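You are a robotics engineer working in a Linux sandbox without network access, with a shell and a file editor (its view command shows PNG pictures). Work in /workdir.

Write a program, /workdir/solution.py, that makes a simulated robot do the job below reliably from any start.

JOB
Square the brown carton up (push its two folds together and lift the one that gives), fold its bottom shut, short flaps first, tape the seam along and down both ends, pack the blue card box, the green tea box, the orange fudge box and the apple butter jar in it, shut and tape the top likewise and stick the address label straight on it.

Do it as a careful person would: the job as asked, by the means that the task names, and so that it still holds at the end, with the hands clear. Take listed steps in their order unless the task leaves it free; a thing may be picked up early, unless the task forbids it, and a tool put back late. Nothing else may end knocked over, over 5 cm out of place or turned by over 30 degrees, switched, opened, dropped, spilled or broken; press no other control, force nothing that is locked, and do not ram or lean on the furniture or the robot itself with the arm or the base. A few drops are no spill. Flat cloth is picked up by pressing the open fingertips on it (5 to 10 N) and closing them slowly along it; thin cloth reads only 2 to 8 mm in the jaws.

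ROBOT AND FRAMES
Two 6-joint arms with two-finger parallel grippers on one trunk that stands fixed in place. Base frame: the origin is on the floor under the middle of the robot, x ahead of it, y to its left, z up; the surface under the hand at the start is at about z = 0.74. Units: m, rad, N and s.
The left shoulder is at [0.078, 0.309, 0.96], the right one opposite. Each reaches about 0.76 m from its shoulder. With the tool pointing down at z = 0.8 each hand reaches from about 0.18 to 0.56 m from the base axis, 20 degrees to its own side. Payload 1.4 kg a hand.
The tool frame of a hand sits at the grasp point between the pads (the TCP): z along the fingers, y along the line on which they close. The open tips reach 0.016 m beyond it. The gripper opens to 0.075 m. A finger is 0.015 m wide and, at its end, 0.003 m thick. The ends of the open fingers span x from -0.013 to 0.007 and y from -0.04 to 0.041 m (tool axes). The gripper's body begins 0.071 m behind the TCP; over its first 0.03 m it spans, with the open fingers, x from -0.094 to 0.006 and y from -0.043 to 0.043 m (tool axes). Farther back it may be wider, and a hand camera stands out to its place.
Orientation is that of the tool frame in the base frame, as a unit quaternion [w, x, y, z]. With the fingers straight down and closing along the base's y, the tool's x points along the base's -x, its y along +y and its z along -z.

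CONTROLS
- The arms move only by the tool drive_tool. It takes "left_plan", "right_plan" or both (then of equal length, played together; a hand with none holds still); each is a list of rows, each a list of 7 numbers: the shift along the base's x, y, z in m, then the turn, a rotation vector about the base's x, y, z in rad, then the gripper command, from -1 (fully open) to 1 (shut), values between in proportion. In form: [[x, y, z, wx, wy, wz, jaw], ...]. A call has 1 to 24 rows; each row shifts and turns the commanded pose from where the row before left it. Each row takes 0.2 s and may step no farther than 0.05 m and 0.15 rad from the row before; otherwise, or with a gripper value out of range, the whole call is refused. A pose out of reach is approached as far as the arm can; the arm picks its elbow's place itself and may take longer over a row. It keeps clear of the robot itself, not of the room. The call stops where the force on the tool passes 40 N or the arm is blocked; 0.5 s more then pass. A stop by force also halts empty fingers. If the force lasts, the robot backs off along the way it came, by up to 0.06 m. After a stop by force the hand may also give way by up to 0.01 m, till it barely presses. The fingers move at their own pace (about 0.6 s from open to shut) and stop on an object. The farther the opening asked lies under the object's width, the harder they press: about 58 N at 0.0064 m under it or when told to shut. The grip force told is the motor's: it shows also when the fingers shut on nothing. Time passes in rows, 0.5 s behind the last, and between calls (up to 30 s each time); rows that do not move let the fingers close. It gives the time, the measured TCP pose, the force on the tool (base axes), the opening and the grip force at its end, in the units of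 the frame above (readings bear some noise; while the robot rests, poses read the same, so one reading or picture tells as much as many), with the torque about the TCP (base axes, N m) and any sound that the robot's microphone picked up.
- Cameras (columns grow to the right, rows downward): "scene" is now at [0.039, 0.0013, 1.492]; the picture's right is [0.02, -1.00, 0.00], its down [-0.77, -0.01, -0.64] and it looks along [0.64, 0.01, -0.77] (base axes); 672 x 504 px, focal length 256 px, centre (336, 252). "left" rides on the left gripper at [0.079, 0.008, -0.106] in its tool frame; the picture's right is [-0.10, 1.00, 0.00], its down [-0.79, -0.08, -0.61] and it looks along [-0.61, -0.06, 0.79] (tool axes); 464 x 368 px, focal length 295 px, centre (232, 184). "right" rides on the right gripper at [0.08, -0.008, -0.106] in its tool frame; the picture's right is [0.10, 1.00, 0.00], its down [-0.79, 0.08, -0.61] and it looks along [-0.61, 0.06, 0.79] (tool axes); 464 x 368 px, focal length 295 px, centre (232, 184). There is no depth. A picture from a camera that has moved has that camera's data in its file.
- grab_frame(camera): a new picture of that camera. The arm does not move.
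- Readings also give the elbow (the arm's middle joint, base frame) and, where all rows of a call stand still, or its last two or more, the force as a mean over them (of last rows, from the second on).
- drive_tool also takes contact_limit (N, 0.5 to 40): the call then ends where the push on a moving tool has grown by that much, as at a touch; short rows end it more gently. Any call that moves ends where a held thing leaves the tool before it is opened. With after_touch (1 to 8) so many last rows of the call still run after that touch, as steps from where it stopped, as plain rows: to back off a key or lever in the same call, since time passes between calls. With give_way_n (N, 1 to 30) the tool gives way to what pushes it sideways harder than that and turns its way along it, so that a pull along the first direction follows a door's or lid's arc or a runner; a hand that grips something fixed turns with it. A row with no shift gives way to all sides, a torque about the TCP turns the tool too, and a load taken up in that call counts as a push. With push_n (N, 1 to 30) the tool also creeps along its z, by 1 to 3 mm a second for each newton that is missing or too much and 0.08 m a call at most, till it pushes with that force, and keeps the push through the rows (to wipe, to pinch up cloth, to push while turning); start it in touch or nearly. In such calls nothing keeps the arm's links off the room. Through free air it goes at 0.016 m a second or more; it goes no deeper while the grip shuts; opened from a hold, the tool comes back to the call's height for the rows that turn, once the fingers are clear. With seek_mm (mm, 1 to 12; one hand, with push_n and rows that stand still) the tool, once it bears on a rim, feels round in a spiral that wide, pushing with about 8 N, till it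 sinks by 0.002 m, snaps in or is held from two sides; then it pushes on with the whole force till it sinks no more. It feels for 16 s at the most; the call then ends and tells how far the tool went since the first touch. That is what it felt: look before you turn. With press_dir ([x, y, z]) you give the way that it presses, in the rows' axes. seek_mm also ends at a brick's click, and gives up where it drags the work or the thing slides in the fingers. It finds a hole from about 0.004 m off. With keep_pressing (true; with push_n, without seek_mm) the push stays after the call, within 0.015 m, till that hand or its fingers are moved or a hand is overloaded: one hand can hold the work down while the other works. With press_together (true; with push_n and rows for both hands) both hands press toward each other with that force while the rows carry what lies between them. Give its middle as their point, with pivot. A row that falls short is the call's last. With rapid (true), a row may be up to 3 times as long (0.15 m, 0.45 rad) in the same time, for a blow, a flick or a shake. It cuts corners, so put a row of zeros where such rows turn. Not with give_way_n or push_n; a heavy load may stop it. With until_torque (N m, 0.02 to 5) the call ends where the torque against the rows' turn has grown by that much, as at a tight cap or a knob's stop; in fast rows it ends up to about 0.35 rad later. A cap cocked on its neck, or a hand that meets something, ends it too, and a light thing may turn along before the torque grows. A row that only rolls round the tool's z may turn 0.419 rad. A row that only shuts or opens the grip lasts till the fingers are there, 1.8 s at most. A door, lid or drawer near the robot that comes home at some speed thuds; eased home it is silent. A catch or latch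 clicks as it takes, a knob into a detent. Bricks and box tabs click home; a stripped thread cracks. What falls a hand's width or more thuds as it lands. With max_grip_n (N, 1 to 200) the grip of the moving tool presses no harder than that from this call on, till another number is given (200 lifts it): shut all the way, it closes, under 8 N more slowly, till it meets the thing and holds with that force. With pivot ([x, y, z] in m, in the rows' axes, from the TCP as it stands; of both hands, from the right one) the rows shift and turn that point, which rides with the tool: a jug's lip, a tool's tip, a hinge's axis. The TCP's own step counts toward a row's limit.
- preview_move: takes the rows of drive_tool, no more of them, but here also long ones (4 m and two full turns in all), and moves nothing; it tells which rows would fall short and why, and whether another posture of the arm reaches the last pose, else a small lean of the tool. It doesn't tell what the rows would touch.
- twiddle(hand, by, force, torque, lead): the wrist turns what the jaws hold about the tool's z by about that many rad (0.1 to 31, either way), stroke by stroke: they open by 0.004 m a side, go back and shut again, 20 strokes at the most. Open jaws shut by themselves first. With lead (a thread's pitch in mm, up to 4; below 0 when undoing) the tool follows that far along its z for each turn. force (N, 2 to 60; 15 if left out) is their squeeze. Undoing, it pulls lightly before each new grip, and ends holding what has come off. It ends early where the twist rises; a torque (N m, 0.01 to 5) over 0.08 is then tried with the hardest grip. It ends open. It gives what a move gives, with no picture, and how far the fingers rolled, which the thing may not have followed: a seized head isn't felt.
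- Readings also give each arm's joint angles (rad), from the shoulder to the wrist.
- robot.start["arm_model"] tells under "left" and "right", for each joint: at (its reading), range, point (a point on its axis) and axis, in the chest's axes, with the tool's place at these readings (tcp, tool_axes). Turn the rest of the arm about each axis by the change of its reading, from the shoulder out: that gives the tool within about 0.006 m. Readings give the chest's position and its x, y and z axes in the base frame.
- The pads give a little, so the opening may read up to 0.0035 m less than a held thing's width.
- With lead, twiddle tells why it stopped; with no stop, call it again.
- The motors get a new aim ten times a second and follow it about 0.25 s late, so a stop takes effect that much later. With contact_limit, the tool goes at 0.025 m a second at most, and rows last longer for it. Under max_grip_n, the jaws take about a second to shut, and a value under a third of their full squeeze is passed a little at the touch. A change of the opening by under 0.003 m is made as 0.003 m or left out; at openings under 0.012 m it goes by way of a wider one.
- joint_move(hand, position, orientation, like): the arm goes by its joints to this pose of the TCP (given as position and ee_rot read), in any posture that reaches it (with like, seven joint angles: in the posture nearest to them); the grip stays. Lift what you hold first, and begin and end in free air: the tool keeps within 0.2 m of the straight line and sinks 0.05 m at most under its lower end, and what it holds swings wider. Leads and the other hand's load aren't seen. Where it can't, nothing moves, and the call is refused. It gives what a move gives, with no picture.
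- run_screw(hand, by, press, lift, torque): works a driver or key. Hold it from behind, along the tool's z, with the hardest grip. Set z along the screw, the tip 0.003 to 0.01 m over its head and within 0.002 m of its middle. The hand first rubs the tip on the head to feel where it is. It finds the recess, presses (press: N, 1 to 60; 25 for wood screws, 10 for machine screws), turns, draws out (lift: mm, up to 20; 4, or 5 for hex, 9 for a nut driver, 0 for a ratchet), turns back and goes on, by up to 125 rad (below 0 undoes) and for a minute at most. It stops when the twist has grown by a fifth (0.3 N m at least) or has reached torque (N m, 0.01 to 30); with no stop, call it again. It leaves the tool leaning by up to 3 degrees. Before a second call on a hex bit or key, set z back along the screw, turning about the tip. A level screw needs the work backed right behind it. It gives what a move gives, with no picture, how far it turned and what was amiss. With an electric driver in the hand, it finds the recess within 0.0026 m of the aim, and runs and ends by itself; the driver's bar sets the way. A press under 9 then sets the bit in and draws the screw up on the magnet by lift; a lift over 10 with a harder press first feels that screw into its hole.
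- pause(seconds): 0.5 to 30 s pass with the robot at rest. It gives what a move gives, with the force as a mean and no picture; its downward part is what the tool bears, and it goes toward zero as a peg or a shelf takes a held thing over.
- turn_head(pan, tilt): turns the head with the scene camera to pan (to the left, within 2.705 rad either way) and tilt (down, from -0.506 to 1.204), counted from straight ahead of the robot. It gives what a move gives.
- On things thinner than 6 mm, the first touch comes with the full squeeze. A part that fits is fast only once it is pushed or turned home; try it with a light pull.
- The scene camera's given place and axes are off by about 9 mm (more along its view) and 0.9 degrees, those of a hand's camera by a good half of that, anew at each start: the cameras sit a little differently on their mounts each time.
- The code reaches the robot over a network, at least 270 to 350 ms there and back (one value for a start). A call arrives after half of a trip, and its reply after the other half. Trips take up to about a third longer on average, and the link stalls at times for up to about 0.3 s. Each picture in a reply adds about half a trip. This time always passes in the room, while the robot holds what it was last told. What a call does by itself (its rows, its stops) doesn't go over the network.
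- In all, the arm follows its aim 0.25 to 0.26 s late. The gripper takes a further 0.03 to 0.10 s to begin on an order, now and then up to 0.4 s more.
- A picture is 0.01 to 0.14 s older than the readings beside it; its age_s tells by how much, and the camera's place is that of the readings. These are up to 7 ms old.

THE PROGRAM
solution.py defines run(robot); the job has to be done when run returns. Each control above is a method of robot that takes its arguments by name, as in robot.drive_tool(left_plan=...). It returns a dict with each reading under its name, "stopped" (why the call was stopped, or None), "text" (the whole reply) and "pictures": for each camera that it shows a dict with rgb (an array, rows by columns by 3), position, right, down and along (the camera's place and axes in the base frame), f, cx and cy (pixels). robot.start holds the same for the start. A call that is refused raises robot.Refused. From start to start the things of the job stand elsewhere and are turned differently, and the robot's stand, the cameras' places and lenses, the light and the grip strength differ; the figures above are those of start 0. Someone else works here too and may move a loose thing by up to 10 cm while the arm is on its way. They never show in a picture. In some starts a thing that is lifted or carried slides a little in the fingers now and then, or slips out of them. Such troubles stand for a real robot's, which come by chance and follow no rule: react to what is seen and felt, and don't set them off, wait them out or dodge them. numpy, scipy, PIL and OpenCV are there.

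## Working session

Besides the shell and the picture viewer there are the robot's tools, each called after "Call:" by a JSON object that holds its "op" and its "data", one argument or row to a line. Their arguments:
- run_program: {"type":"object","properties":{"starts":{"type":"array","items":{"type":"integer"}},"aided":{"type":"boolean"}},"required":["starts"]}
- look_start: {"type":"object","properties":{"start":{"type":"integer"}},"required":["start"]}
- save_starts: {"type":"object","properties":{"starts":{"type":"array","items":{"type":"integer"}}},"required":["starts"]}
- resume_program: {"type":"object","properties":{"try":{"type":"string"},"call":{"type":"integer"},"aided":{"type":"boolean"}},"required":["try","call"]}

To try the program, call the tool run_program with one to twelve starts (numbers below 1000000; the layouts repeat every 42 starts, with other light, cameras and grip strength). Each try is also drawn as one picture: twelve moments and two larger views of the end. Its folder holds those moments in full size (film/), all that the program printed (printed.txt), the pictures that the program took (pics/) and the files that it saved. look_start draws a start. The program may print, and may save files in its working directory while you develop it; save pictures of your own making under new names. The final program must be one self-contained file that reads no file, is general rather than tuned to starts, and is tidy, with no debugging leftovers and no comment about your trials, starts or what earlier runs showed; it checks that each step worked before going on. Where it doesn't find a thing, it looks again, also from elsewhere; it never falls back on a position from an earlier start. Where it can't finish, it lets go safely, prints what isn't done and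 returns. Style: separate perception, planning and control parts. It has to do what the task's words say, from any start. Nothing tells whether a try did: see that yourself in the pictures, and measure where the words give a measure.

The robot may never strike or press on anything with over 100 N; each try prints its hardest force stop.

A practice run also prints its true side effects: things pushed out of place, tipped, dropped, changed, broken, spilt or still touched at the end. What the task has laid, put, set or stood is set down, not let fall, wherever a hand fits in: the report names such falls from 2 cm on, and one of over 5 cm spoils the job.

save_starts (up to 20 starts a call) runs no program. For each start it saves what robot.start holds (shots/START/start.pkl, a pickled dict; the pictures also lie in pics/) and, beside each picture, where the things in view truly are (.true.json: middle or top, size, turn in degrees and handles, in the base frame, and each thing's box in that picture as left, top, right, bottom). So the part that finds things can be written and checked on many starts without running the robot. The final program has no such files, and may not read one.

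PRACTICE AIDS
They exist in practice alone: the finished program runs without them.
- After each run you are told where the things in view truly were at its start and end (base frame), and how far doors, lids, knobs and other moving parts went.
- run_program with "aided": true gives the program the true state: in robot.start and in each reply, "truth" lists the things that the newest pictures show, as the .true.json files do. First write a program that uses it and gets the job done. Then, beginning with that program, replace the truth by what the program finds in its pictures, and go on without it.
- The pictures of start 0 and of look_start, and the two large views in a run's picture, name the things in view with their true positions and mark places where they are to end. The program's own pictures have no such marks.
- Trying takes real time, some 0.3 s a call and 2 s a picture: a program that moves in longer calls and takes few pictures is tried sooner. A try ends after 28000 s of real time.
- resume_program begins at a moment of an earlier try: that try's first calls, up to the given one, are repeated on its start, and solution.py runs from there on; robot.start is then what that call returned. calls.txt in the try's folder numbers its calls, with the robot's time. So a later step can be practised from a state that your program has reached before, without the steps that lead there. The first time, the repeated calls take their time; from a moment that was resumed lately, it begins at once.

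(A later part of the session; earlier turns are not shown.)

```bash
cd /workdir && ls && cat lib.py && cat mk.sh
```

```text
__pycache__
crop.py
dev.py
dry.py
e.py
e_pin.py
fl.py
fr.py
hm.py
kin.py
lay.py
lib.py
mk.sh
mont.py
pics
runs
s1.py
shots
solution.py
start0
tab.py
v
vis.py
import numpy as np, pickle, cv2
from scipy.spatial.transform import Rotation as Rot
np.set_printoptions(precision=4,suppress=True,linewidth=200)
J=[0,1,3,4,5,6]
def rotv(v):
    v=np.asarray(v,float); a=np.linalg.norm(v)
    if a<1e-12: return np.eye(3)
    k=v/a; K=np.array([[0,-k[2],k[1]],[k[2],0,-k[0]],[-k[1],k[0],0]])
    return np.eye(3)+np.sin(a)*K+(1-np.cos(a))*K@K
def logr(R): return Rot.from_matrix(R).as_rotvec()
def q2R(q): return Rot.from_quat([q[1],q[2],q[3],q[0]]).as_matrix()
def R2q(R):
    q=Rot.from_matrix(R).as_quat(); return [float(q[3]),float(q[0]),float(q[1]),float(q[2])]
def Rx(d): return rotv([np.radians(d),0,0])
def Ry(d): return rotv([0,np.radians(d),0])
def Rz(d): return rotv([0,0,np.radians(d)])
DOWN=np.diag([-1.,1,-1])
def V(*a): return np.array(a,float)
class Arm:
    def __init__(s,side):
        y=0.3*side
        s.at=V(0,0,np.pi/2,0,np.pi/2,0)
        s.rng=np.array([[-2.58309,3.01942],[-1.53589,2.05949],[0.03491,3.05433],[-1.53589,1.53589],[0.03491,3.10669],[-2.05949,2.05949]])
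        s.pt=np.array([[.06,y,.919],[.08,y,.96],[.08,y,1.224],[.325,y,1.284],[.399,y,1.3236],[.4343,y,1.284]])
        s.ax=np.array([[0,0,-side],[0,1,0],[0,1,0],[0,1,0],[0,0,side],[-side,0,0]],float)
        s.tcp=V(.5653,y,1.2401); s.R=np.array([[0,0,1.],[0,1,0],[-1,0,0]])
    def fk(s,q,full=False):
        R=np.eye(3); t=np.zeros(3); P=[];A=[]
        for i in range(6):
            p=R@s.pt[i]+t; a=R@s.ax[i]; P.append(p);A.append(a)
            Q=rotv(a*(q[i]-s.at[i])); R=Q@R; t=Q@(t-p)+p
        p=R@s.tcp+t
        return (p,R@s.R,np.array(P),np.array(A)) if full else (p,R@s.R)
    def ik(s,p,R,q0,it=60):
        q=np.array(q0,float)
        for _ in range(it):
            pp,RR,P,A=s.fk(q,True)
            e=np.r_[p-pp,0.3*logr(R@RR.T)]
            if np.linalg.norm(e)<1e-4: break
            Jm=np.vstack([np.cross(A,pp-P).T,0.3*A.T])
            dq=Jm.T@np.linalg.solve(Jm@Jm.T+1e-4*np.eye(6),e)
            dq*=min(1,0.4/np.abs(dq).max())
            q=np.clip(q+dq,s.rng[:,0],s.rng[:,1])
        return q,np.linalg.norm(e)
def hand_balls(gap=0.0):
    B=[]
    for sy in(-1,1):
        g=sy*gap/2
        B+=[(0,g+sy*.001,.013,.004),(-.002,g+sy*.003,-.003,.007),(-.004,g+sy*.005,-.022,.01),(-.005,g+sy*.009,-.042,.012),(-.028,g+sy*.008,-.048,.012),(-.006,g+sy*.011,-.06,.013),(-.035,g+sy*.011,-.062,.012),(-.062,g+sy*.011,-.066,.01)]
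        for x in(-.009,-.044,-.079): B+=[(x,sy*.03,-.086,.017),(x,sy*max(.01,gap/2+.016),-.08,.012)]
    B+=[(-.079,0,-.086,.017),(-.009,0,-.086,.017),(-.044,0,-.115,.032),(-.044,0,-.15,.032),(.085,0,-.11,.022),(.045,0,-.115,.009),(.015,0,-.115,.009)]
    return np.array(B)
def arm_balls(h,q,gap=0.0):
    p,R,P,A=ARM[h].fk(q,True); B=hand_balls(gap)
    out=[np.c_[p+B[:,:3]@R.T,B[:,3]]]
    e=P[3]-P[2]; n=np.cross(e,A[2]); n/=np.linalg.norm(n)
    out.append([[*P[4],.035],[*P[3],.04],[*(P[3]+P[4])/2,.035],[*P[2],.05]]+[[*(P[2]+e*t+n*.055*(1-t)),.04] for t in(.15,.35,.55,.75)]+[[*(P[1]+(P[2]-P[1])*t),.04] for t in(.4,.7)])
    return np.vstack(out)
def plat_clear(B):
    d=np.maximum(B[:,:3]-V(.16,.45,.893),V(-.3,-.45,.75)-B[:,:3]); return (np.linalg.norm(np.maximum(d,0),axis=1)-B[:,3]).min()
def ball_dist(A,B): return (np.linalg.norm(A[:,None,:3]-B[None,:,:3],axis=2)-A[:,None,3]-B[None,:,3]).min()
ARM={'left':Arm(1),'right':Arm(-1)}
L,Rr='left','right'
TIP=V(0,0,0.016); KP=V(80,80,80,10,10,10)
def T(p,R,jaw=None): return (np.array(p,float)-R@TIP,R,jaw)
def push_est(h,cmd,q,at=TIP):
    qc,_=ARM[h].ik(*cmd,q); p,R,P,A=ARM[h].fk(q,True)
    return np.linalg.lstsq(np.cross(A,p+R@at-P)/KP[:,None],qc-q,rcond=None)[0]
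RESUME={}
class Bot:
    def __init__(s,robot):
        s.robot=robot; s.r=robot.start; s.log=[]; s.calls=[]; s.truth={}
        s.jaw={h:(-1 if s.r[h+'_finger_gap']>0.07 else 1) for h in ARM}
        s.note(s.r); s.cmd={h:(s.p(h),s.R(h)) for h in ARM}
        for h,v in RESUME.items(): s.cmd[h]=(np.array(v[0]),np.array(v[1])); s.jaw[h]=v[2]
    def rec(s,r): s.calls.append((dict(s.cmd),{k:v for k,v in r.items() if k not in('pictures','text')},dict(s.jaw))); pickle.dump(s.calls,open('calls.pkl','wb'))
    def note(s,r):
        s.r={**s.r,**r}
        for t in r.get('truth') or []: s.truth[t['name']]=t
        return r
    def p(s,h): return np.array(s.r[h+'_position'])
    def R(s,h): return q2R(s.r[h+'_ee_rot'])
    def q(s,h): return np.array(s.r[h+'_joint angles'])[J]
    def F(s,h): return np.array(s.r[h+'_force'])
    def gap(s,h): return s.r[h+'_finger_gap']
    def rows(s,paths,**kw):
        """paths: hand -> list of (p,R,jaw)"""
        n=max(len(v) for v in paths.values())
        for i in range(0,n,24):
            a={}
            for h,path in paths.items():
                p,R=s.cmd[h]; rows=[]; q=s.q(h); warned=False
                for pp,RR,j in path[i:i+24]:
                    d=pp-p; w=logr(RR@R.T)
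                    k=min(1,0.0499/max(1e-9,np.linalg.norm(d)),0.149/max(1e-9,np.linalg.norm(w)))
                    d=d*k;w=w*k
                    rows.append([*map(float,d),*map(float,w),float(j)]); p,R=p+d,rotv(w)@R; s.jaw[h]=j
                    q,e=ARM[h].ik(p,R,q)
                    if e>0.002 and not warned: print('  IK',h,np.round(p,3),np.round(q,2),round(e,3)); warned=True
                a[h+'_plan']=rows; s.cmd[h]=(p,R)
            r=s.note(s.robot.drive_tool(**a,**kw))
            s.rec(r)
            if r['stopped'] or 'short' in r['text']:
                print('  STOP',(r['stopped'] or [l for l in r['text'].split('\n') if 'short' in l][0])[:250])
                for h in paths: s.cmd[h]=(s.p(h),s.R(h))
                break
        return r
    def path(s,h,pts,step=0.04,astep=0.12,n=None):
        p,R=s.cmd[h]; out=[]; jaw=s.jaw[h]
        for w in pts:
            p1=p if w[0] is None else np.array(w[0],float); R1=R if w[1] is None else w[1]
            if len(w)>2 and w[2] is not None: jaw=w[2]
            d=p1-p; a=logr(R1@R.T)
            m=n or int(max(np.linalg.norm(d)/step,np.linalg.norm(a)/astep))+1
            out+=[(p+d*k/m,rotv(a*k/m)@R,jaw) for k in range(1,m+1)]
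            p,R=p1,R1
        return out
    def ff(s,h,t,F,M=(0,0,0),at=TIP):
        q,e=ARM[h].ik(t[0],t[1],s.q(h)); p,R,P,A=ARM[h].fk(q,True)
        tau=np.cross(A,p+R@at-P)@np.array(F,float)+A@np.array(M,float)
        return (*ARM[h].fk(q+tau/KP),t[2] if len(t)>2 else None)
    def settle(s,h,t,tol=0.001,n=4):
        for i in range(n):
            e=t[0]-s.p(h)
            if np.linalg.norm(e)<tol: break
            s.rows({h:[(s.cmd[h][0]+e,s.cmd[h][1],s.jaw[h])]})
        s.show(h,t)
    def fine(b,h,t,tol=0.0012,n=8,w=V(1,1,1)):
        b.go(h,*t,step=0.004,quiet=1)
        for i in range(n):
            e=(t[0]+t[1]@TIP-b.tip(h))*w
            if np.abs(e).max()<tol: break
            b.go(h,b.cmd[h][0]+0.7*e,step=0.002,quiet=1)
        b.show(h,t)
    def tip(s,h): return s.p(h)+s.R(h)@TIP
    def go(s,h,p=None,R=None,jaw=None,step=0.04,astep=0.12,quiet=False,**kw):
        path=s.path(h,[(p,R,jaw)],step,astep)
        r=s.rows({h:path},**kw)
        if not quiet: s.show(h,path[-1])
        return r
    def go2(s,l,r,step=0.04,astep=0.12,**kw):
        n=max(len(s.path(L,[l],step,astep)),len(s.path(Rr,[r],step,astep)))
        a,b=s.path(L,[l],n=n),s.path(Rr,[r],n=n)
        r=s.rows({L:a,Rr:b},**kw); s.show(L,a[-1]); s.show(Rr,b[-1]); return r
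    def show(s,h,t=None):
        e='' if t is None else 'err %s %.1fdeg'%(np.round((s.p(h)-t[0])*1000).astype(int),np.degrees(np.linalg.norm(logr(s.R(h)@t[1].T))))
        print('%.0fs'%s.r['time'],h[0],'tip',np.round(s.tip(h)*1000).astype(int),e,'push',np.round(push_est(h,s.cmd[h],s.q(h)),1),'g%.1f'%(s.gap(h)*1000))
    def grip(s,h,jaw,**kw):
        s.jaw[h]=jaw
        r=s.note(s.robot.drive_tool(**{h+'_plan':[[0,0,0,0,0,0,jaw]]},**kw)); s.rec(r); return r
    def pic(s,c,save=True):
        r=s.note(s.robot.grab_frame(camera=c))
        s.log.append(s.r); pickle.dump(s.log,open('log.pkl','wb')); pickle.dump(s.calls,open('calls.pkl','wb'))
        return r['pictures'][c]
    def tr(s):
        o=[]
        for n,t in s.truth.items():
            if 'now' in t: o.append('%s=%d'%(''.join(w[0] for w in n.split()[2:]),t['now']))
        c=s.truth.get('brown carton',{})
        print('   T',' '.join(sorted(x for x in o if not x.endswith('=0'))),c.get('centre'),c.get('yaw'),c.get('tilt'))
MODEL={'':(0,0,-.0817),' back wall':(0,0,.0817),' left wall':(0,.1117,0),' right wall':(0,-.1117,0)}
for e,sx in(('bottom',-1),('top',1)):
    MODEL.update({' front %s flap'%e:(sx*.051,0,-.0817),' back %s flap'%e:(sx*.051,0,.0817),' left %s flap'%e:(sx*.047,.1117,0),' right %s flap'%e:(sx*.047,-.1117,0)})
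def box_pose(b,pic=True):
    if pic: b.pic('scene')
    A=[];B=[]
    for t in b.r['truth']:
        k=t['name'][12:]
        if t['name'].startswith('brown carton') and k in MODEL: A.append(MODEL[k]); B.append(t['pivot'] if 'flap' in k else t['centre'])
    A=np.array(A);B=np.array(B); R=Rot.align_vectors(B-B.mean(0),A-A.mean(0))[0].as_matrix(); c=B.mean(0)-R@A.mean(0)
    fl=' '.join(sorted('%s=%d'%(''.join(w[0] for w in t['name'].split()[2:]),t['now']) for t in b.r['truth'] if abs(t.get('now',0))>=2 and 'back wall' not in t['name']))
    print('   BOX',np.round(c*1000).astype(int),'top',np.round(R[:,0],2),'left',np.round(R[:,1],2),len(A),fl)
    return c,R
def flat_pose(b):
    b.pic('scene'); T_={t['name'][13:]:t for t in b.r['truth']}
    for k,sx,sy in(('front bottom flap',.051,0),('back bottom flap',.051,.16),('left bottom flap',.047,-.03),('back top flap',-.051,.16),('left top flap',-.047,-.03)):
        if k in T_:
            t=T_[k]; ax=np.array(t['axis']); ax[2]=0; ax*=np.sign(ax[1])/np.linalg.norm(ax); W=np.c_[np.cross(ax,[0,0,1]),ax,[0,0,1]]
            o=np.array(t['pivot'])+W@V(sx,sy,0); o[2]=.74; print('   FLAT',o,np.round(np.degrees(np.arctan2(-ax[0],ax[1])))); return o,W
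#!/bin/bash
# mk.sh exp.py [RUN CALL]
python3 - "$@" > solution.py <<'P'
import sys,glob,pickle,re,numpy as np
print(open('lib.py').read())
if len(sys.argv)>2:
    d=glob.glob('runs/%s_*'%sys.argv[2])[0]
    l=[x for x in open(d+'/calls.txt') if re.match(r'\s*%s\b'%sys.argv[3],x)][0]; print(l[:90].strip(),file=sys.stderr)
    t=float(re.findall(r'([\d.]+) s',l)[0])
    c=[c for c in pickle.load(open(d+'/calls.pkl','rb')) if c[1]['time']<=t+.06][-1]
    print('RESUME=',{h:(v[0].tolist(),v[1].tolist(),c[2][h] if len(c)>2 else 1) for h,v in c[0].items()})
print(open(sys.argv[1]).read())
P
```

```bash
cd /workdir && cat s1.py && cat hm.py vis.py && cat shots/19/pics/*scene*.true.json 2>/dev/null | head -c 6000; ls shots/19 shots/19/pics
```

```text
def pin(b):
    o,W=flat_pose(b); P=lambda x,y,z:o+W@V(x,y,z)
    RR=W@Rx(22)@DOWN; RL=W@Ry(-25)@Rz(-90)@Ry(-10)@DOWN; e=-.131; yp=-.02
    b.go2(T(P(e-.015,yp,.05),RL,1),T(P(e+.025,-.295,.05),RR,1))
    b.go2(b.ff(L,T(P(e-.015,yp,0),RL),[0,0,-4]),b.ff(Rr,T(P(e+.025,-.295,0),RR),[0,0,-3]),step=0.01)
    z=b.tip(L)[2]-.74
    b.fine(L,T(P(e-.008,yp,z+.006),RL),w=V(.3,.3,1))
    for i in range(4): b.go(L,b.cmd[L][0]+W@V(.005,0,.6*(.74+z+.006-b.tip(L)[2])),step=0.002,quiet=1)
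    p=b.tip(L)
    b.go(L,*b.ff(L,T([p[0],p[1],.74+z+.003],RL),W@V(1,0,-10)),step=0.004)
def square(b):
    o,W=flat_pose(b); P=lambda x,y,z:o+W@V(x,y,z); RR=W@Rx(22)@DOWN; e=-.131
    def tip(th):
        a=np.radians(th); c=P(e+.02+np.clip(th-100,0,30)*.002,-.11-.16*np.cos(a)-.0035*np.sin(a),.0035+.16*np.sin(a)-.0035*np.cos(a))
        k=np.clip((th-100)/30,0,1); c=c+W@(V(0,-.002,-.012)*(1-k)+k*.015*V(0,np.cos(a),-np.sin(a))); c[2]=max(c[2],.74)
        return c
    b.go(Rr,*T(P(e+.02,-.283,-.002),RR),step=0.004)
    b.go(Rr,*b.ff(Rr,T(P(e+.02,-.268,-.001),RR),W@V(0,6,0)),step=0.004); b.pic(Rr); b.show(L)
    dy=(W.T@(b.tip(Rr)-o))[1]+.272; print('dy',dy); o=o+W@V(0,dy,0)
    arc=lambda ts:b.rows({Rr:b.path(Rr,[b.ff(Rr,T(tip(t),RR),W@V(0,np.interp(t,[0,20,60],[6,5,1.5]),0)) for t in ts],step=.008)})
    arc([2,5,8,12,16,22]); b.pic('scene'); b.tr(); b.show(Rr)
    assert any(t['now']>10 for t in b.r['truth'] if t['name'].endswith(('left wall','right wall')))
    arc(range(25,141,5))
    b.note(b.robot.pause(seconds=6)); box_pose(b)
    b.rows({Rr:b.path(Rr,[T(tip(t),RR) for t in range(135,70,-5)],step=.02)})
    b.go(Rr,*T(b.tip(Rr)+W@V(0,-.03,.03),RR))
    b.go(L,b.p(L)+[0,0,.003],b.R(L),step=.01); b.go(L,b.p(L)+W@V(-.02,0,.03));b.go(L,b.p(L)+W@V(0,0,.18))
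    box_pose(b)
def slide(b,to):
    o,W=flat_pose(b); R=Rx(10)@DOWN; p=o+W@V(0,-.08,.012); d=V(*to,.74)-o
    b.go(Rr,*T(p+[0,0,.03],R,1),quiet=1)
    b.go(Rr,*b.ff(Rr,T(p,R),[0,0,-4]),step=0.01,quiet=1)
    b.go(Rr,*b.ff(Rr,T(p+d,R),2*d/np.linalg.norm(d)+[0,0,-4]),step=0.01,quiet=1)
    b.go(Rr,*T(p+d+[0,0,.04],R),quiet=1); b.go(Rr,*T([.35,-.45,.86],R),quiet=1)
def side_R(W,sg,roll,inw=55,lean=15):
    return W@Ry(-lean)@Rx(-sg*inw)@Rz(roll)@DOWN
def flip(b,to,F=7,r0=55):
    c,R=box_pose(b); ay=R[:,1]*np.sign(R[1,1]); ay[2]=0; ay/=np.linalg.norm(ay); W=np.c_[np.cross(ay,[0,0,1]),ay,[0,0,1]]
    def hands(c,d,roll,F=0):
        o=[]
        for h,sg in((L,1),(Rr,-1)):
            t=T(c+W@V(0,sg*(.1135+.003+d),0),side_R(W,sg,sg*roll),1)
            o.append(b.ff(h,t,W@V(0,-sg*F,0)))
        return o
    b.go2(*hands(c+[0,0,.16],.04,-r0)); b.go2(*hands(c,.03,-r0)); b.go2(*hands(c,0,-r0),step=.008)
    b.go2(*hands(c,0,-r0,F),step=.008)
    top=V(*to,.74+.175); b.go2(*hands(top,0,-r0,F),step=.015); box_pose(b)
    for r in np.linspace(-r0,r0,3)[1:]: b.go2(*hands(top,0,r,F),astep=.1); box_pose(b)
    return hands
import sys,cv2,numpy as np,glob
# hm.py rundir_prefix cols scale [indices...]: montage of the program's pics (hand pics turned 180)
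d=sorted(glob.glob('runs/%s_*'%sys.argv[1]))[-1]; c=int(sys.argv[2]); s=float(sys.argv[3])
fs=[f for f in sorted(glob.glob(d+'/pics/*.png')) if '/000_' not in f]
if len(sys.argv)>4:
    a=sys.argv[4:]
    fs=[fs[int(i)] for i in a] if a[0] not in('scene','left','right') else [f for f in fs if a[0] in f][slice(*[int(x) for x in a[1:]]) if len(a)>1 else slice(None)]
ims=[]
for f in fs:
    im=cv2.imread(f)
    im=im[90:458,130:594] if 'scene' in f else im[::-1,::-1]
    im=cv2.resize(im,None,fx=s,fy=s,interpolation=cv2.INTER_AREA if s<1 else cv2.INTER_CUBIC)
    cv2.putText(im,f.split('/')[-1][:-4],(3,14),0,0.45,(0,255,255),1); ims.append(im)
while len(ims)%c: ims.append(np.zeros_like(ims[0]))
cv2.imwrite('v/a.png',np.vstack([np.hstack(ims[i:i+c]) for i in range(0,len(ims),c)]))
from lib import *
import glob
def load(n): return pickle.load(open(sorted(glob.glob('/workdir/runs/%s_*/log.pkl'%n))[-1],'rb'))
def cam(p): return np.array(p['position']),np.array([p['right'],p['down'],p['along']]),p['f'],p['cx'],p['cy']
def proj(p,X):
    o,M,f,cx,cy=cam(p); Y=(np.asarray(X)-o)@M.T
    return np.stack([cx+f*Y[...,0]/Y[...,2]-.5,cy+f*Y[...,1]/Y[...,2]-.5],-1)
def back(p,uv,z):
    o,M,f,cx,cy=cam(p); uv=np.asarray(uv,float)
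    d=np.stack([(uv[...,0]+.5-cx)/f,(uv[...,1]+.5-cy)/f,np.ones(uv.shape[:-1])],-1)@M
    return o+d*((z-o[2])/d[...,2])[...,None]
def ortho(p,z,x0,x1,y0,y1,res,grid=0.01):
    xs=np.arange(x0,x1,res); ys=np.arange(y1,y0,-res)
    X,Y=np.meshgrid(xs,ys); uv=proj(p,np.stack([X,Y,X*0+z],-1)).astype(np.float32)
    im=cv2.remap(np.ascontiguousarray(p['rgb'][...,::-1]),uv[...,0],uv[...,1],cv2.INTER_CUBIC)
    if grid:
        for x in np.arange(np.ceil(x0/grid)*grid,x1,grid):
            for y in np.arange(np.ceil(y0/grid)*grid,y1,grid):
                cv2.circle(im,(int(round((x-x0)/res)),int(round((y1-y)/res))),1,(255,255,0),-1)
    return im
{"time_s": 0.0, "things": [{"name": "blue card box", "centre": [0.434, 0.144, 0.75], "size": [0.09, 0.058, 0.02], "yaw": -100.0, "tilt": 0, "foot_top_z": [0.74, 0.76], "box": [263, 201, 296, 223]}, {"name": "brown carton inside", "top": [0.404, -0.172, 0.823], "size": [0.208, 0.148], "yaw": -87.0}, {"name": "green tea box", "centre": [0.302, 0.18, 0.759], "size": [0.1, 0.052, 0.038], "yaw": 10.0, "tilt": 0, "foot_top_z": [0.74, 0.778], "box": [253, 231, 279, 271]}, {"name": "orange fudge box", "centre": [0.436, 0.259, 0.755], "size": [0.075, 0.048, 0.03], "yaw": 123.0, "tilt": 0, "foot_top_z": [0.74, 0.77], "box": [227, 199, 258, 226]}, {"name": "apple butter jar", "centre": [0.615, 0.021, 0.764], "size": [0.048, 0.048, 0.048], "yaw": 136.0, "tilt": 0, "foot_top_z": [0.74, 0.788], "box": [310, 150, 325, 171]}, {"name": "address label", "centre": [0.565, 0.14, 0.815], "size": [0.076, 0.114, 0.0], "yaw": -90.0, "tilt": 0, "foot_top_z": [0.814, 0.816], "box": [265, 149, 291, 180]}, {"name": "brown carton left bottom flap", "centre": [0.36, -0.144, 0.748], "handles": [[0.329, -0.171, 0.749]], "moves": "turns", "axis": [0.04, -1.0, 0.03],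 "pivot": [0.401, -0.142, 0.748], "now": 0.0, "shut_open": [90.0, 0.0], "box": [348, 215, 402, 244]}, {"name": "brown carton front bottom flap", "centre": [0.358, -0.174, 0.742], "handles": [[0.324, -0.14, 0.742]], "moves": "turns", "axis": [-0.04, 1.0, 0.0], "pivot": [0.398, -0.172, 0.742], "now": 0.0, "shut_open": [90.0, 0.0], "box": [348, 217, 421, 246]}, {"name": "brown carton left wall", "centre": [0.447, -0.14, 0.748], "moves": "turns", "axis": [-1.0, -0.04, 0.0], "pivot": [0.451, -0.22, 0.749], "now": 2.0, "shut_open": [90.0, 0.0], "box": [343, 190, 397, 220]}, {"name": "brown carton back bottom flap", "centre": [0.364, -0.334, 0.751], "handles": [[0.334, -0.371, 0.751]], "moves": "turns", "axis": [0.04, -1.0, 0.0], "pivot": [0.405, -0.332, 0.751], "now": 0.0, "shut_open": [90.0, 0.0], "box": [399, 210, 473, 240]}, {"name": "brown carton back wall", "centre": [0.456, -0.33, 0.751], "moves": "turns", "axis": [-1.0, -0.04, 0.0], "pivot": [0.461, -0.44, 0.749], "now": 178.0, "shut_open": [90.0, 0.0], "box": [393, 183, 467, 216]}, {"name": "brown carton left top flap", "centre": [0.535, -0.136, 0.748], "handles": [[0.567, -0.135, 0.748]], "moves": "turns", "axis": [-0.04, 1.0, -0.03], "pivot": [0.494, -0.138, 0.748], "now": 0.0, "shut_open": [90.0, 0.0], "box": [341, 169, 389, 194]}, {"name": "brown carton front top flap", "centre": [0.54, -0.166, 0.742], "handles": [[0.572, -0.165, 0.742]], "moves": "turns", "axis": [0.04, -1.0, 0.0], "pivot": [0.499, -0.168, 0.742], "now": 0.0, "shut_open": [90.0, 0.0]}, {"name": "brown carton back top flap", "centre": [0.547, -0.326, 0.751], "handles": [[0.579, -0.324, 0.751]], "moves": "turns", "axis": [-0.04, 1.0, 0.0], "pivot": [0.506, -0.327, 0.751], "now": 0.0, "shut_open": [90.0, 0.0], "box": [394, 163, 457, 188]}, {"name": "red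 tape gun", "centre": [0.434, -0.536, 0.769], "size": [0.307, 0.125, 0.058], "yaw": 10.0, "tilt": 0, "foot_top_z": [0.74, 0.798], "handles": [[0.345, -0.569, 0.769]], "box": [468, 152, 511, 219]}, {"name": "leaflet", "centre": [0.759, -0.22, 0.873], "size": [0.42, 0.193, 0.265], "yaw": -90.0, "tilt": 0, "foot_top_z": [0.74, 1.005], "box": [321, 37, 472, 154]}]}shots/19:
pics
start.pkl

shots/19/pics:
000_left.json
000_left.png
000_left.true.json
000_right.json
000_right.png
000_right.true.json
000_scene.json
000_scene.png
000_scene.true.json
```

View /workdir/start0/pics/000_scene.png

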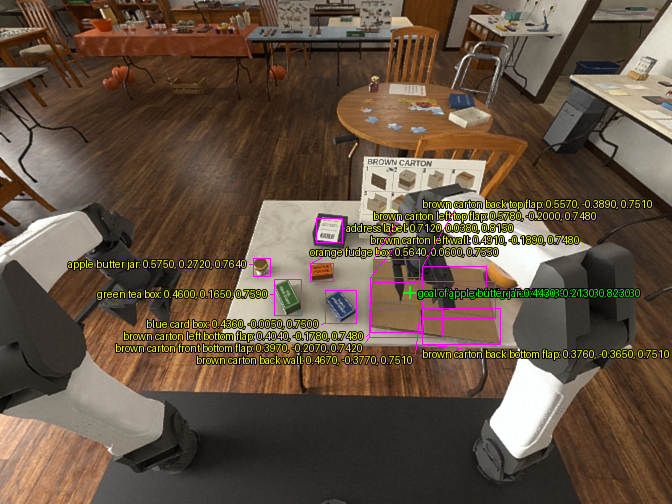

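```bash
cd /workdir && ls runs/025_start19 runs/025_start19/film | head -40; cat runs/025_start19/calls.txt | tail -22 | cut -c1-150; cat fl.py; nproc; free -g
```

```text
runs/025_start19:
calls.pkl
calls.txt
film
film.png
log.pkl
pics
printed.txt
solution.py

runs/025_start19/film:
00_0s.png
01_11s.png
02_23s.png
03_34s.png
04_40s.png
05_49s.png
06_63s.png
07_70s.png
08_74s.png
09_85s.png
10_89s.png
11_92s.png
26 49.1 s drive_tool
27 54.9 s drive_tool
28 56.4 s drive_tool
29 63.2 s pause
30 63.5 s grab_frame
31 67.2 s drive_tool
32 68.4 s drive_tool
33 70.3 s drive_tool
34 71.3 s drive_tool
35 73.2 s drive_tool
36 73.5 s grab_frame
37 74.1 s grab_frame
38 77.3 s drive_tool
39 79.3 s drive_tool
40 81.0 s drive_tool
41 82.7 s drive_tool
42 84.9 s drive_tool
43 85.3 s grab_frame
44 88.3 s drive_tool
45 88.6 s grab_frame
46 91.7 s drive_tool
47 92.1 s grab_frame
from lib import *
def ok(h,p,R,gap=0):
    for q0 in (V(0,.3,1.55,1.2,1.57,0),V(.5,0,2,0,1.57,1),V(.5,0,2,0,1.57,-1)):
        q,e=ARM[h].ik(p,R,q0)
        if e<.001: break
    if e>.001: return 'x'
    if plat_clear(arm_balls(h,q,gap))<.012: return 'p'
    return str(int(min(9,np.minimum(q-ARM[h].rng[:,0],ARM[h].rng[:,1]-q).min()*10)))
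for c,yaw in(((.41,-.12),0),((.42,-.28),0),((.42,-.12),-20),((.42,-.12),20)):
  for h,sg in((L,1),(Rr,-1)):
    o=[]
    for gam in(0,20,35):
      for cam in(1,-1):
        W=Rz(yaw); s=''
        for phi in(0,30,45,60,75,90):
            Rb=W@Ry(phi); cen=V(*c,.74+.131*np.sin(np.radians(phi))+.083*np.cos(np.radians(phi)))
            R=W@Ry(max(phi,30))@Rz(-sg*gam)@Ry(-90)@Rz(90*sg*cam)@DOWN
            s+=ok(h,*T(cen+Rb@V(-.11,0,.082+.03*(phi==0)),R)[:2],.075*(phi==0))
        o.append('%d/%d:%s'%(gam,cam,s))
    print(c,yaw,h[0],*o)
2
               total        used        free      shared  buff/cache   available
Mem:               3           0           3           0           0           3
Swap:              0           0           0
```

```bash
cd /workdir && cat > s2.py <<'E'
def flipP(b,h,to,gam=25,cam=1,yaw=0):
    sg=1 if h==L else -1
    c,R=box_pose(b); ay=R[:,1]*np.sign(R[1,1]); ay[2]=0; ay/=np.linalg.norm(ay); W=np.c_[np.cross(ay,[0,0,1]),ay,[0,0,1]]
    piv=V(c[0],c[1],.74)+W@V(.131,0,0)
    def pose(phi,piv,W,off=0,jaw=None,back=0):
        Rb=W@Ry(phi); Rp=W@Ry(max(phi,30)); R=Rp@Rz(-sg*gam)@Ry(-90)@Rz(90*sg*cam)@DOWN
        edge=piv+Rb@V(-.262,0,.165)
        return (edge+Rp@V(.012-back,0,off),R,jaw)
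    b.go(h,*pose(0,piv,W,.02,-1,.07)); b.go(h,*pose(0,piv,W,.025,-1),step=.015)
    b.rows({h:b.path(h,[pose(f,piv,W,.036,-1) for f in range(0,31,5)],step=.015)}); box_pose(b)
    b.rows({h:b.path(h,[pose(30,piv,W,.036*(1-k),-1+2*k) for k in np.linspace(0,1,9)],n=1)}); b.show(h); box_pose(b)
    up=V(0,0,.012)
    b.rows({h:b.path(h,[pose(f,piv+(V(*to,.74)-W@V(.083,0,0)-piv)*(f-30)/60+up,W,0,1) for f in range(35,91,5)],step=.02)}); b.show(h); box_pose(b)
    b.go(h,b.cmd[h][0]-up,step=.005); box_pose(b)
    b.grip(h,-.3); b.go(h,b.cmd[h][0]+[0,0,.04]); box_pose(b)
E
cat s2.py > e.py; cat >> e.py <<'E'
def run(robot):
    b=Bot(robot)
    b.go(L,*T([.33,.15,.98],DOWN),quiet=1)
    b.go(Rr,*T([.33,-.25,1.0],b.R(Rr)),quiet=1)
    flipP(b,Rr,(.42,-.15))
E
./mk.sh e.py 025 37
```

```text
37 74.1 s grab_frame
```

Call:
{"op": "resume_program", "data": {
  "try": "025_start19",
  "call": 37,
  "aided": true
}}

```text
start 19: the program ran to its end; ended at 101 s after 16 calls; force stops 0; side effects: none; picture: runs/029_start19/film.png
truly, at the start (base frame, m): blue card box middle [0.434, 0.144, 0.75], turned -100.0 degrees; brown carton inside top [0.404, -0.172, 0.823], turned -87.0 degrees; green tea box middle [0.302, 0.18, 0.759], turned 10.0 degrees; orange fudge box middle [0.436, 0.259, 0.755], turned 123.0 degrees; apple butter jar middle [0.615, 0.021, 0.764], turned 136.0 degrees; address label middle [0.565, 0.14, 0.815], turned -90.0 degrees; brown carton left bottom flap middle [0.36, -0.144, 0.748], turned to 0.0 degrees (shut 90.0, open 0.0); brown carton front bottom flap middle [0.358, -0.174, 0.742], turned to 0.0 degrees (shut 90.0, open 0.0); brown carton left wall middle [0.447, -0.14, 0.748], turned to 2.0 degrees (shut 90.0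, open 0.0); brown carton back bottom flap middle [0.364, -0.334, 0.751], turned to 0.0 degrees (shut 90.0, open 0.0); brown carton back wall middle [0.456, -0.33, 0.751], turned to 178.0 degrees (shut 90.0, open 0.0); brown carton left top flap middle [0.535, -0.136, 0.748], turned to 0.0 degrees (shut 90.0, open 0.0); brown carton front top flap middle [0.54, -0.166, 0.742], turned to 0.0 degrees (shut 90.0, open 0.0); brown carton back top flap middle [0.547, -0.326, 0.751], turned to 0.0 degrees (shut 90.0, open 0.0); red tape gun middle [0.434, -0.536, 0.769], turned 10.0 degrees; leaflet middle [0.759, -0.22, 0.873], turned -90.0 degrees
truly, at the end (base frame, m): brown carton middle [0.347, -0.142, 0.871], turned -92.0 degrees; blue card box middle [0.434, 0.144, 0.75], turned -100.0 degrees; brown carton inside top [0.429, -0.144, 0.916], turned -92.0 degrees; green tea box middle [0.302, 0.18, 0.759], turned 10.0 degrees; orange fudge box middle [0.436, 0.259, 0.755], turned 123.0 degrees; apple butter jar middle [0.621, 0.023, 0.764], turned 136.0 degrees; address label middle [0.565, 0.14, 0.815], turned -90.0 degrees; brown carton back bottom flap middle [0.51, -0.154, 0.963], turned to -0.5 degrees (shut 90.0, open 0.0); brown carton back wall middle [0.51, -0.154, 0.871], turned to 92.8 degrees (shut 90.0, open 0.0); brown carton left bottom flap middle [0.432, -0.036, 0.959], turned to 0.2 degrees (shut 90.0, open 0.0); brown carton right bottom flap middle [0.425, -0.26, 0.959], turned to -0.4 degrees (shut 90.0, open 0.0); brown carton front bottom flap middle [0.347, -0.142, 0.963], turned to -0.0 degrees (shut 90.0, open 0.0); brown carton left wall middle [0.432, -0.036, 0.871], turned to 87.2 degrees (shut 90.0, open 0.0); brown carton right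 wall middle [0.425, -0.26, 0.871], turned to 87.2 degrees (shut 90.0, open 0.0); brown carton back top flap middle [0.51, -0.154, 0.78], turned to 0.1 degrees (shut 90.0, open 0.0); brown carton left top flap middle [0.432, -0.037, 0.784], turned to 1.3 degrees (shut 90.0, open 0.0)
truly, parts that move: brown carton left bottom flap turns from 90 (shut) to 0 (open) degrees: 0 at the start, 0 to 0.2 on the way, 0.2 at the end; brown carton front bottom flap turns from 90 (shut) to 0 (open) degrees: 0 at the start, -0.1 to 0.8 on the way, -0 at the end; brown carton left wall turns from 90 (shut) to 0 (open) degrees: 2 at the start, 2 to 134.7 on the way, 87.2 at the end; brown carton back bottom flap turns from 90 (shut) to 0 (open) degrees: 0 at the start, -1.5 to 0 on the way, -0.5 at the end; brown carton back wall turns from 90 (shut) to 0 (open) degrees: 178 at the start, 45.3 to 178 on the way, 92.8 at the end; brown carton left top flap turns from 90 (shut) to 0 (open) degrees: 0 at the start, 0 to 2.3 on the way, 1.3 at the end; brown carton front top flap turns from 90 (shut) to 0 (open) degrees: 0 at the start, 0 to 0 on the way, 0 at the end; brown carton back top flap turns from 90 (shut) to 0 (open) degrees: 0 at the start, 0 to 0.1 on the way, 0.1 at the end
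   BOX [ 456 -104  824] top [1.   0.03 0.  ] left [-0.03  1.   -0.01] 9 lw=91
83s r tip [ 299 -101  949] err [2 1 5] 0.3deg push [ 1.5  1.5 -0.5] g75.0
85s r tip [361 -98 918] err [0 2 4] 0.2deg push [-0.4  0.   1. ] g75.0
   BOX [ 508 -107  873] top [ 0.89  0.08 -0.46] left [-0.08  1.    0.  ] 10 lw=88 rw=88
92s r tip [ 469  -97 1008]  push [ 0.5  0.4 -0. ] g34.0
   BOX [ 509 -105  870] top [ 0.9   0.07 -0.44] left [-0.06  1.    0.04] 11 lw=88 rw=88
96s r tip [ 515 -139  986]  push [-2.4 -0.5  1.1] g34.0
   BOX [ 436 -147  887] top [ 0.15  0.04 -0.99] left [0.01 1.   0.05] 10 lw=88 rw=88
98s r tip [ 508 -141  978] err [6 0 2] 1.4deg push [-0.1  0.8 -0.1] g34.0
   BOX [ 424 -148  883] top [ 0.1   0.04 -0.99] left [0.02 1.   0.04] 10 lw=87 rw=87
  IK right [ 0.502 -0.148  1.01 ] [0.09 0.75 0.8  1.54 1.14 1.64] 0.007
  STOP right hand out of reach, approached as far as the arm can: row 1 (row 1: joint 4 at its end (1 is at the shoulder); short by 0.006 m and 0.0 rad)
101s r tip [ 518 -139  991] err [ 15   2 -25] 4.0deg push [ 0.2  0.  -0.1] g48.9
   BOX [ 428 -148  871] top [-0. -0. -1.] left [ 0.05  1.   -0.  ] 10 lw=87 rw=87
```

```bash
cd /workdir && python3 - <<'E'
import cv2,glob,numpy as np
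fs=sorted(glob.glob('runs/029_start19/pics/*scene.png'))
print(fs)
ims=[cv2.resize(cv2.imread(f)[100:300,270:470],None,fx=2,fy=2,interpolation=cv2.INTER_CUBIC) for f in fs[-6:]]
cv2.imwrite('v/a.png',np.vstack([np.hstack(ims[:3]),np.hstack(ims[3:])]))
E
cat runs/029_start19/calls.txt | tail -17
```

```text
['runs/029_start19/pics/051_scene.png', 'runs/029_start19/pics/055_scene.png', 'runs/029_start19/pics/060_scene.png', 'runs/029_start19/pics/062_scene.png', 'runs/029_start19/pics/064_scene.png', 'runs/029_start19/pics/066_scene.png', 'runs/029_start19/pics/069_scene.png']
37 74.1 s grab_frame
38 78.0 s drive_tool
39 79.4 s drive_tool
40 79.8 s grab_frame
41 83.3 s drive_tool
42 85.1 s drive_tool
43 88.6 s drive_tool
44 89.0 s grab_frame
45 91.8 s drive_tool
46 92.1 s grab_frame
47 95.7 s drive_tool
48 96.0 s grab_frame
49 97.6 s drive_tool
50 98.0 s grab_frame
51 99.4 s drive_tool
52 100.6 s drive_tool
53 100.9 s grab_frame
```

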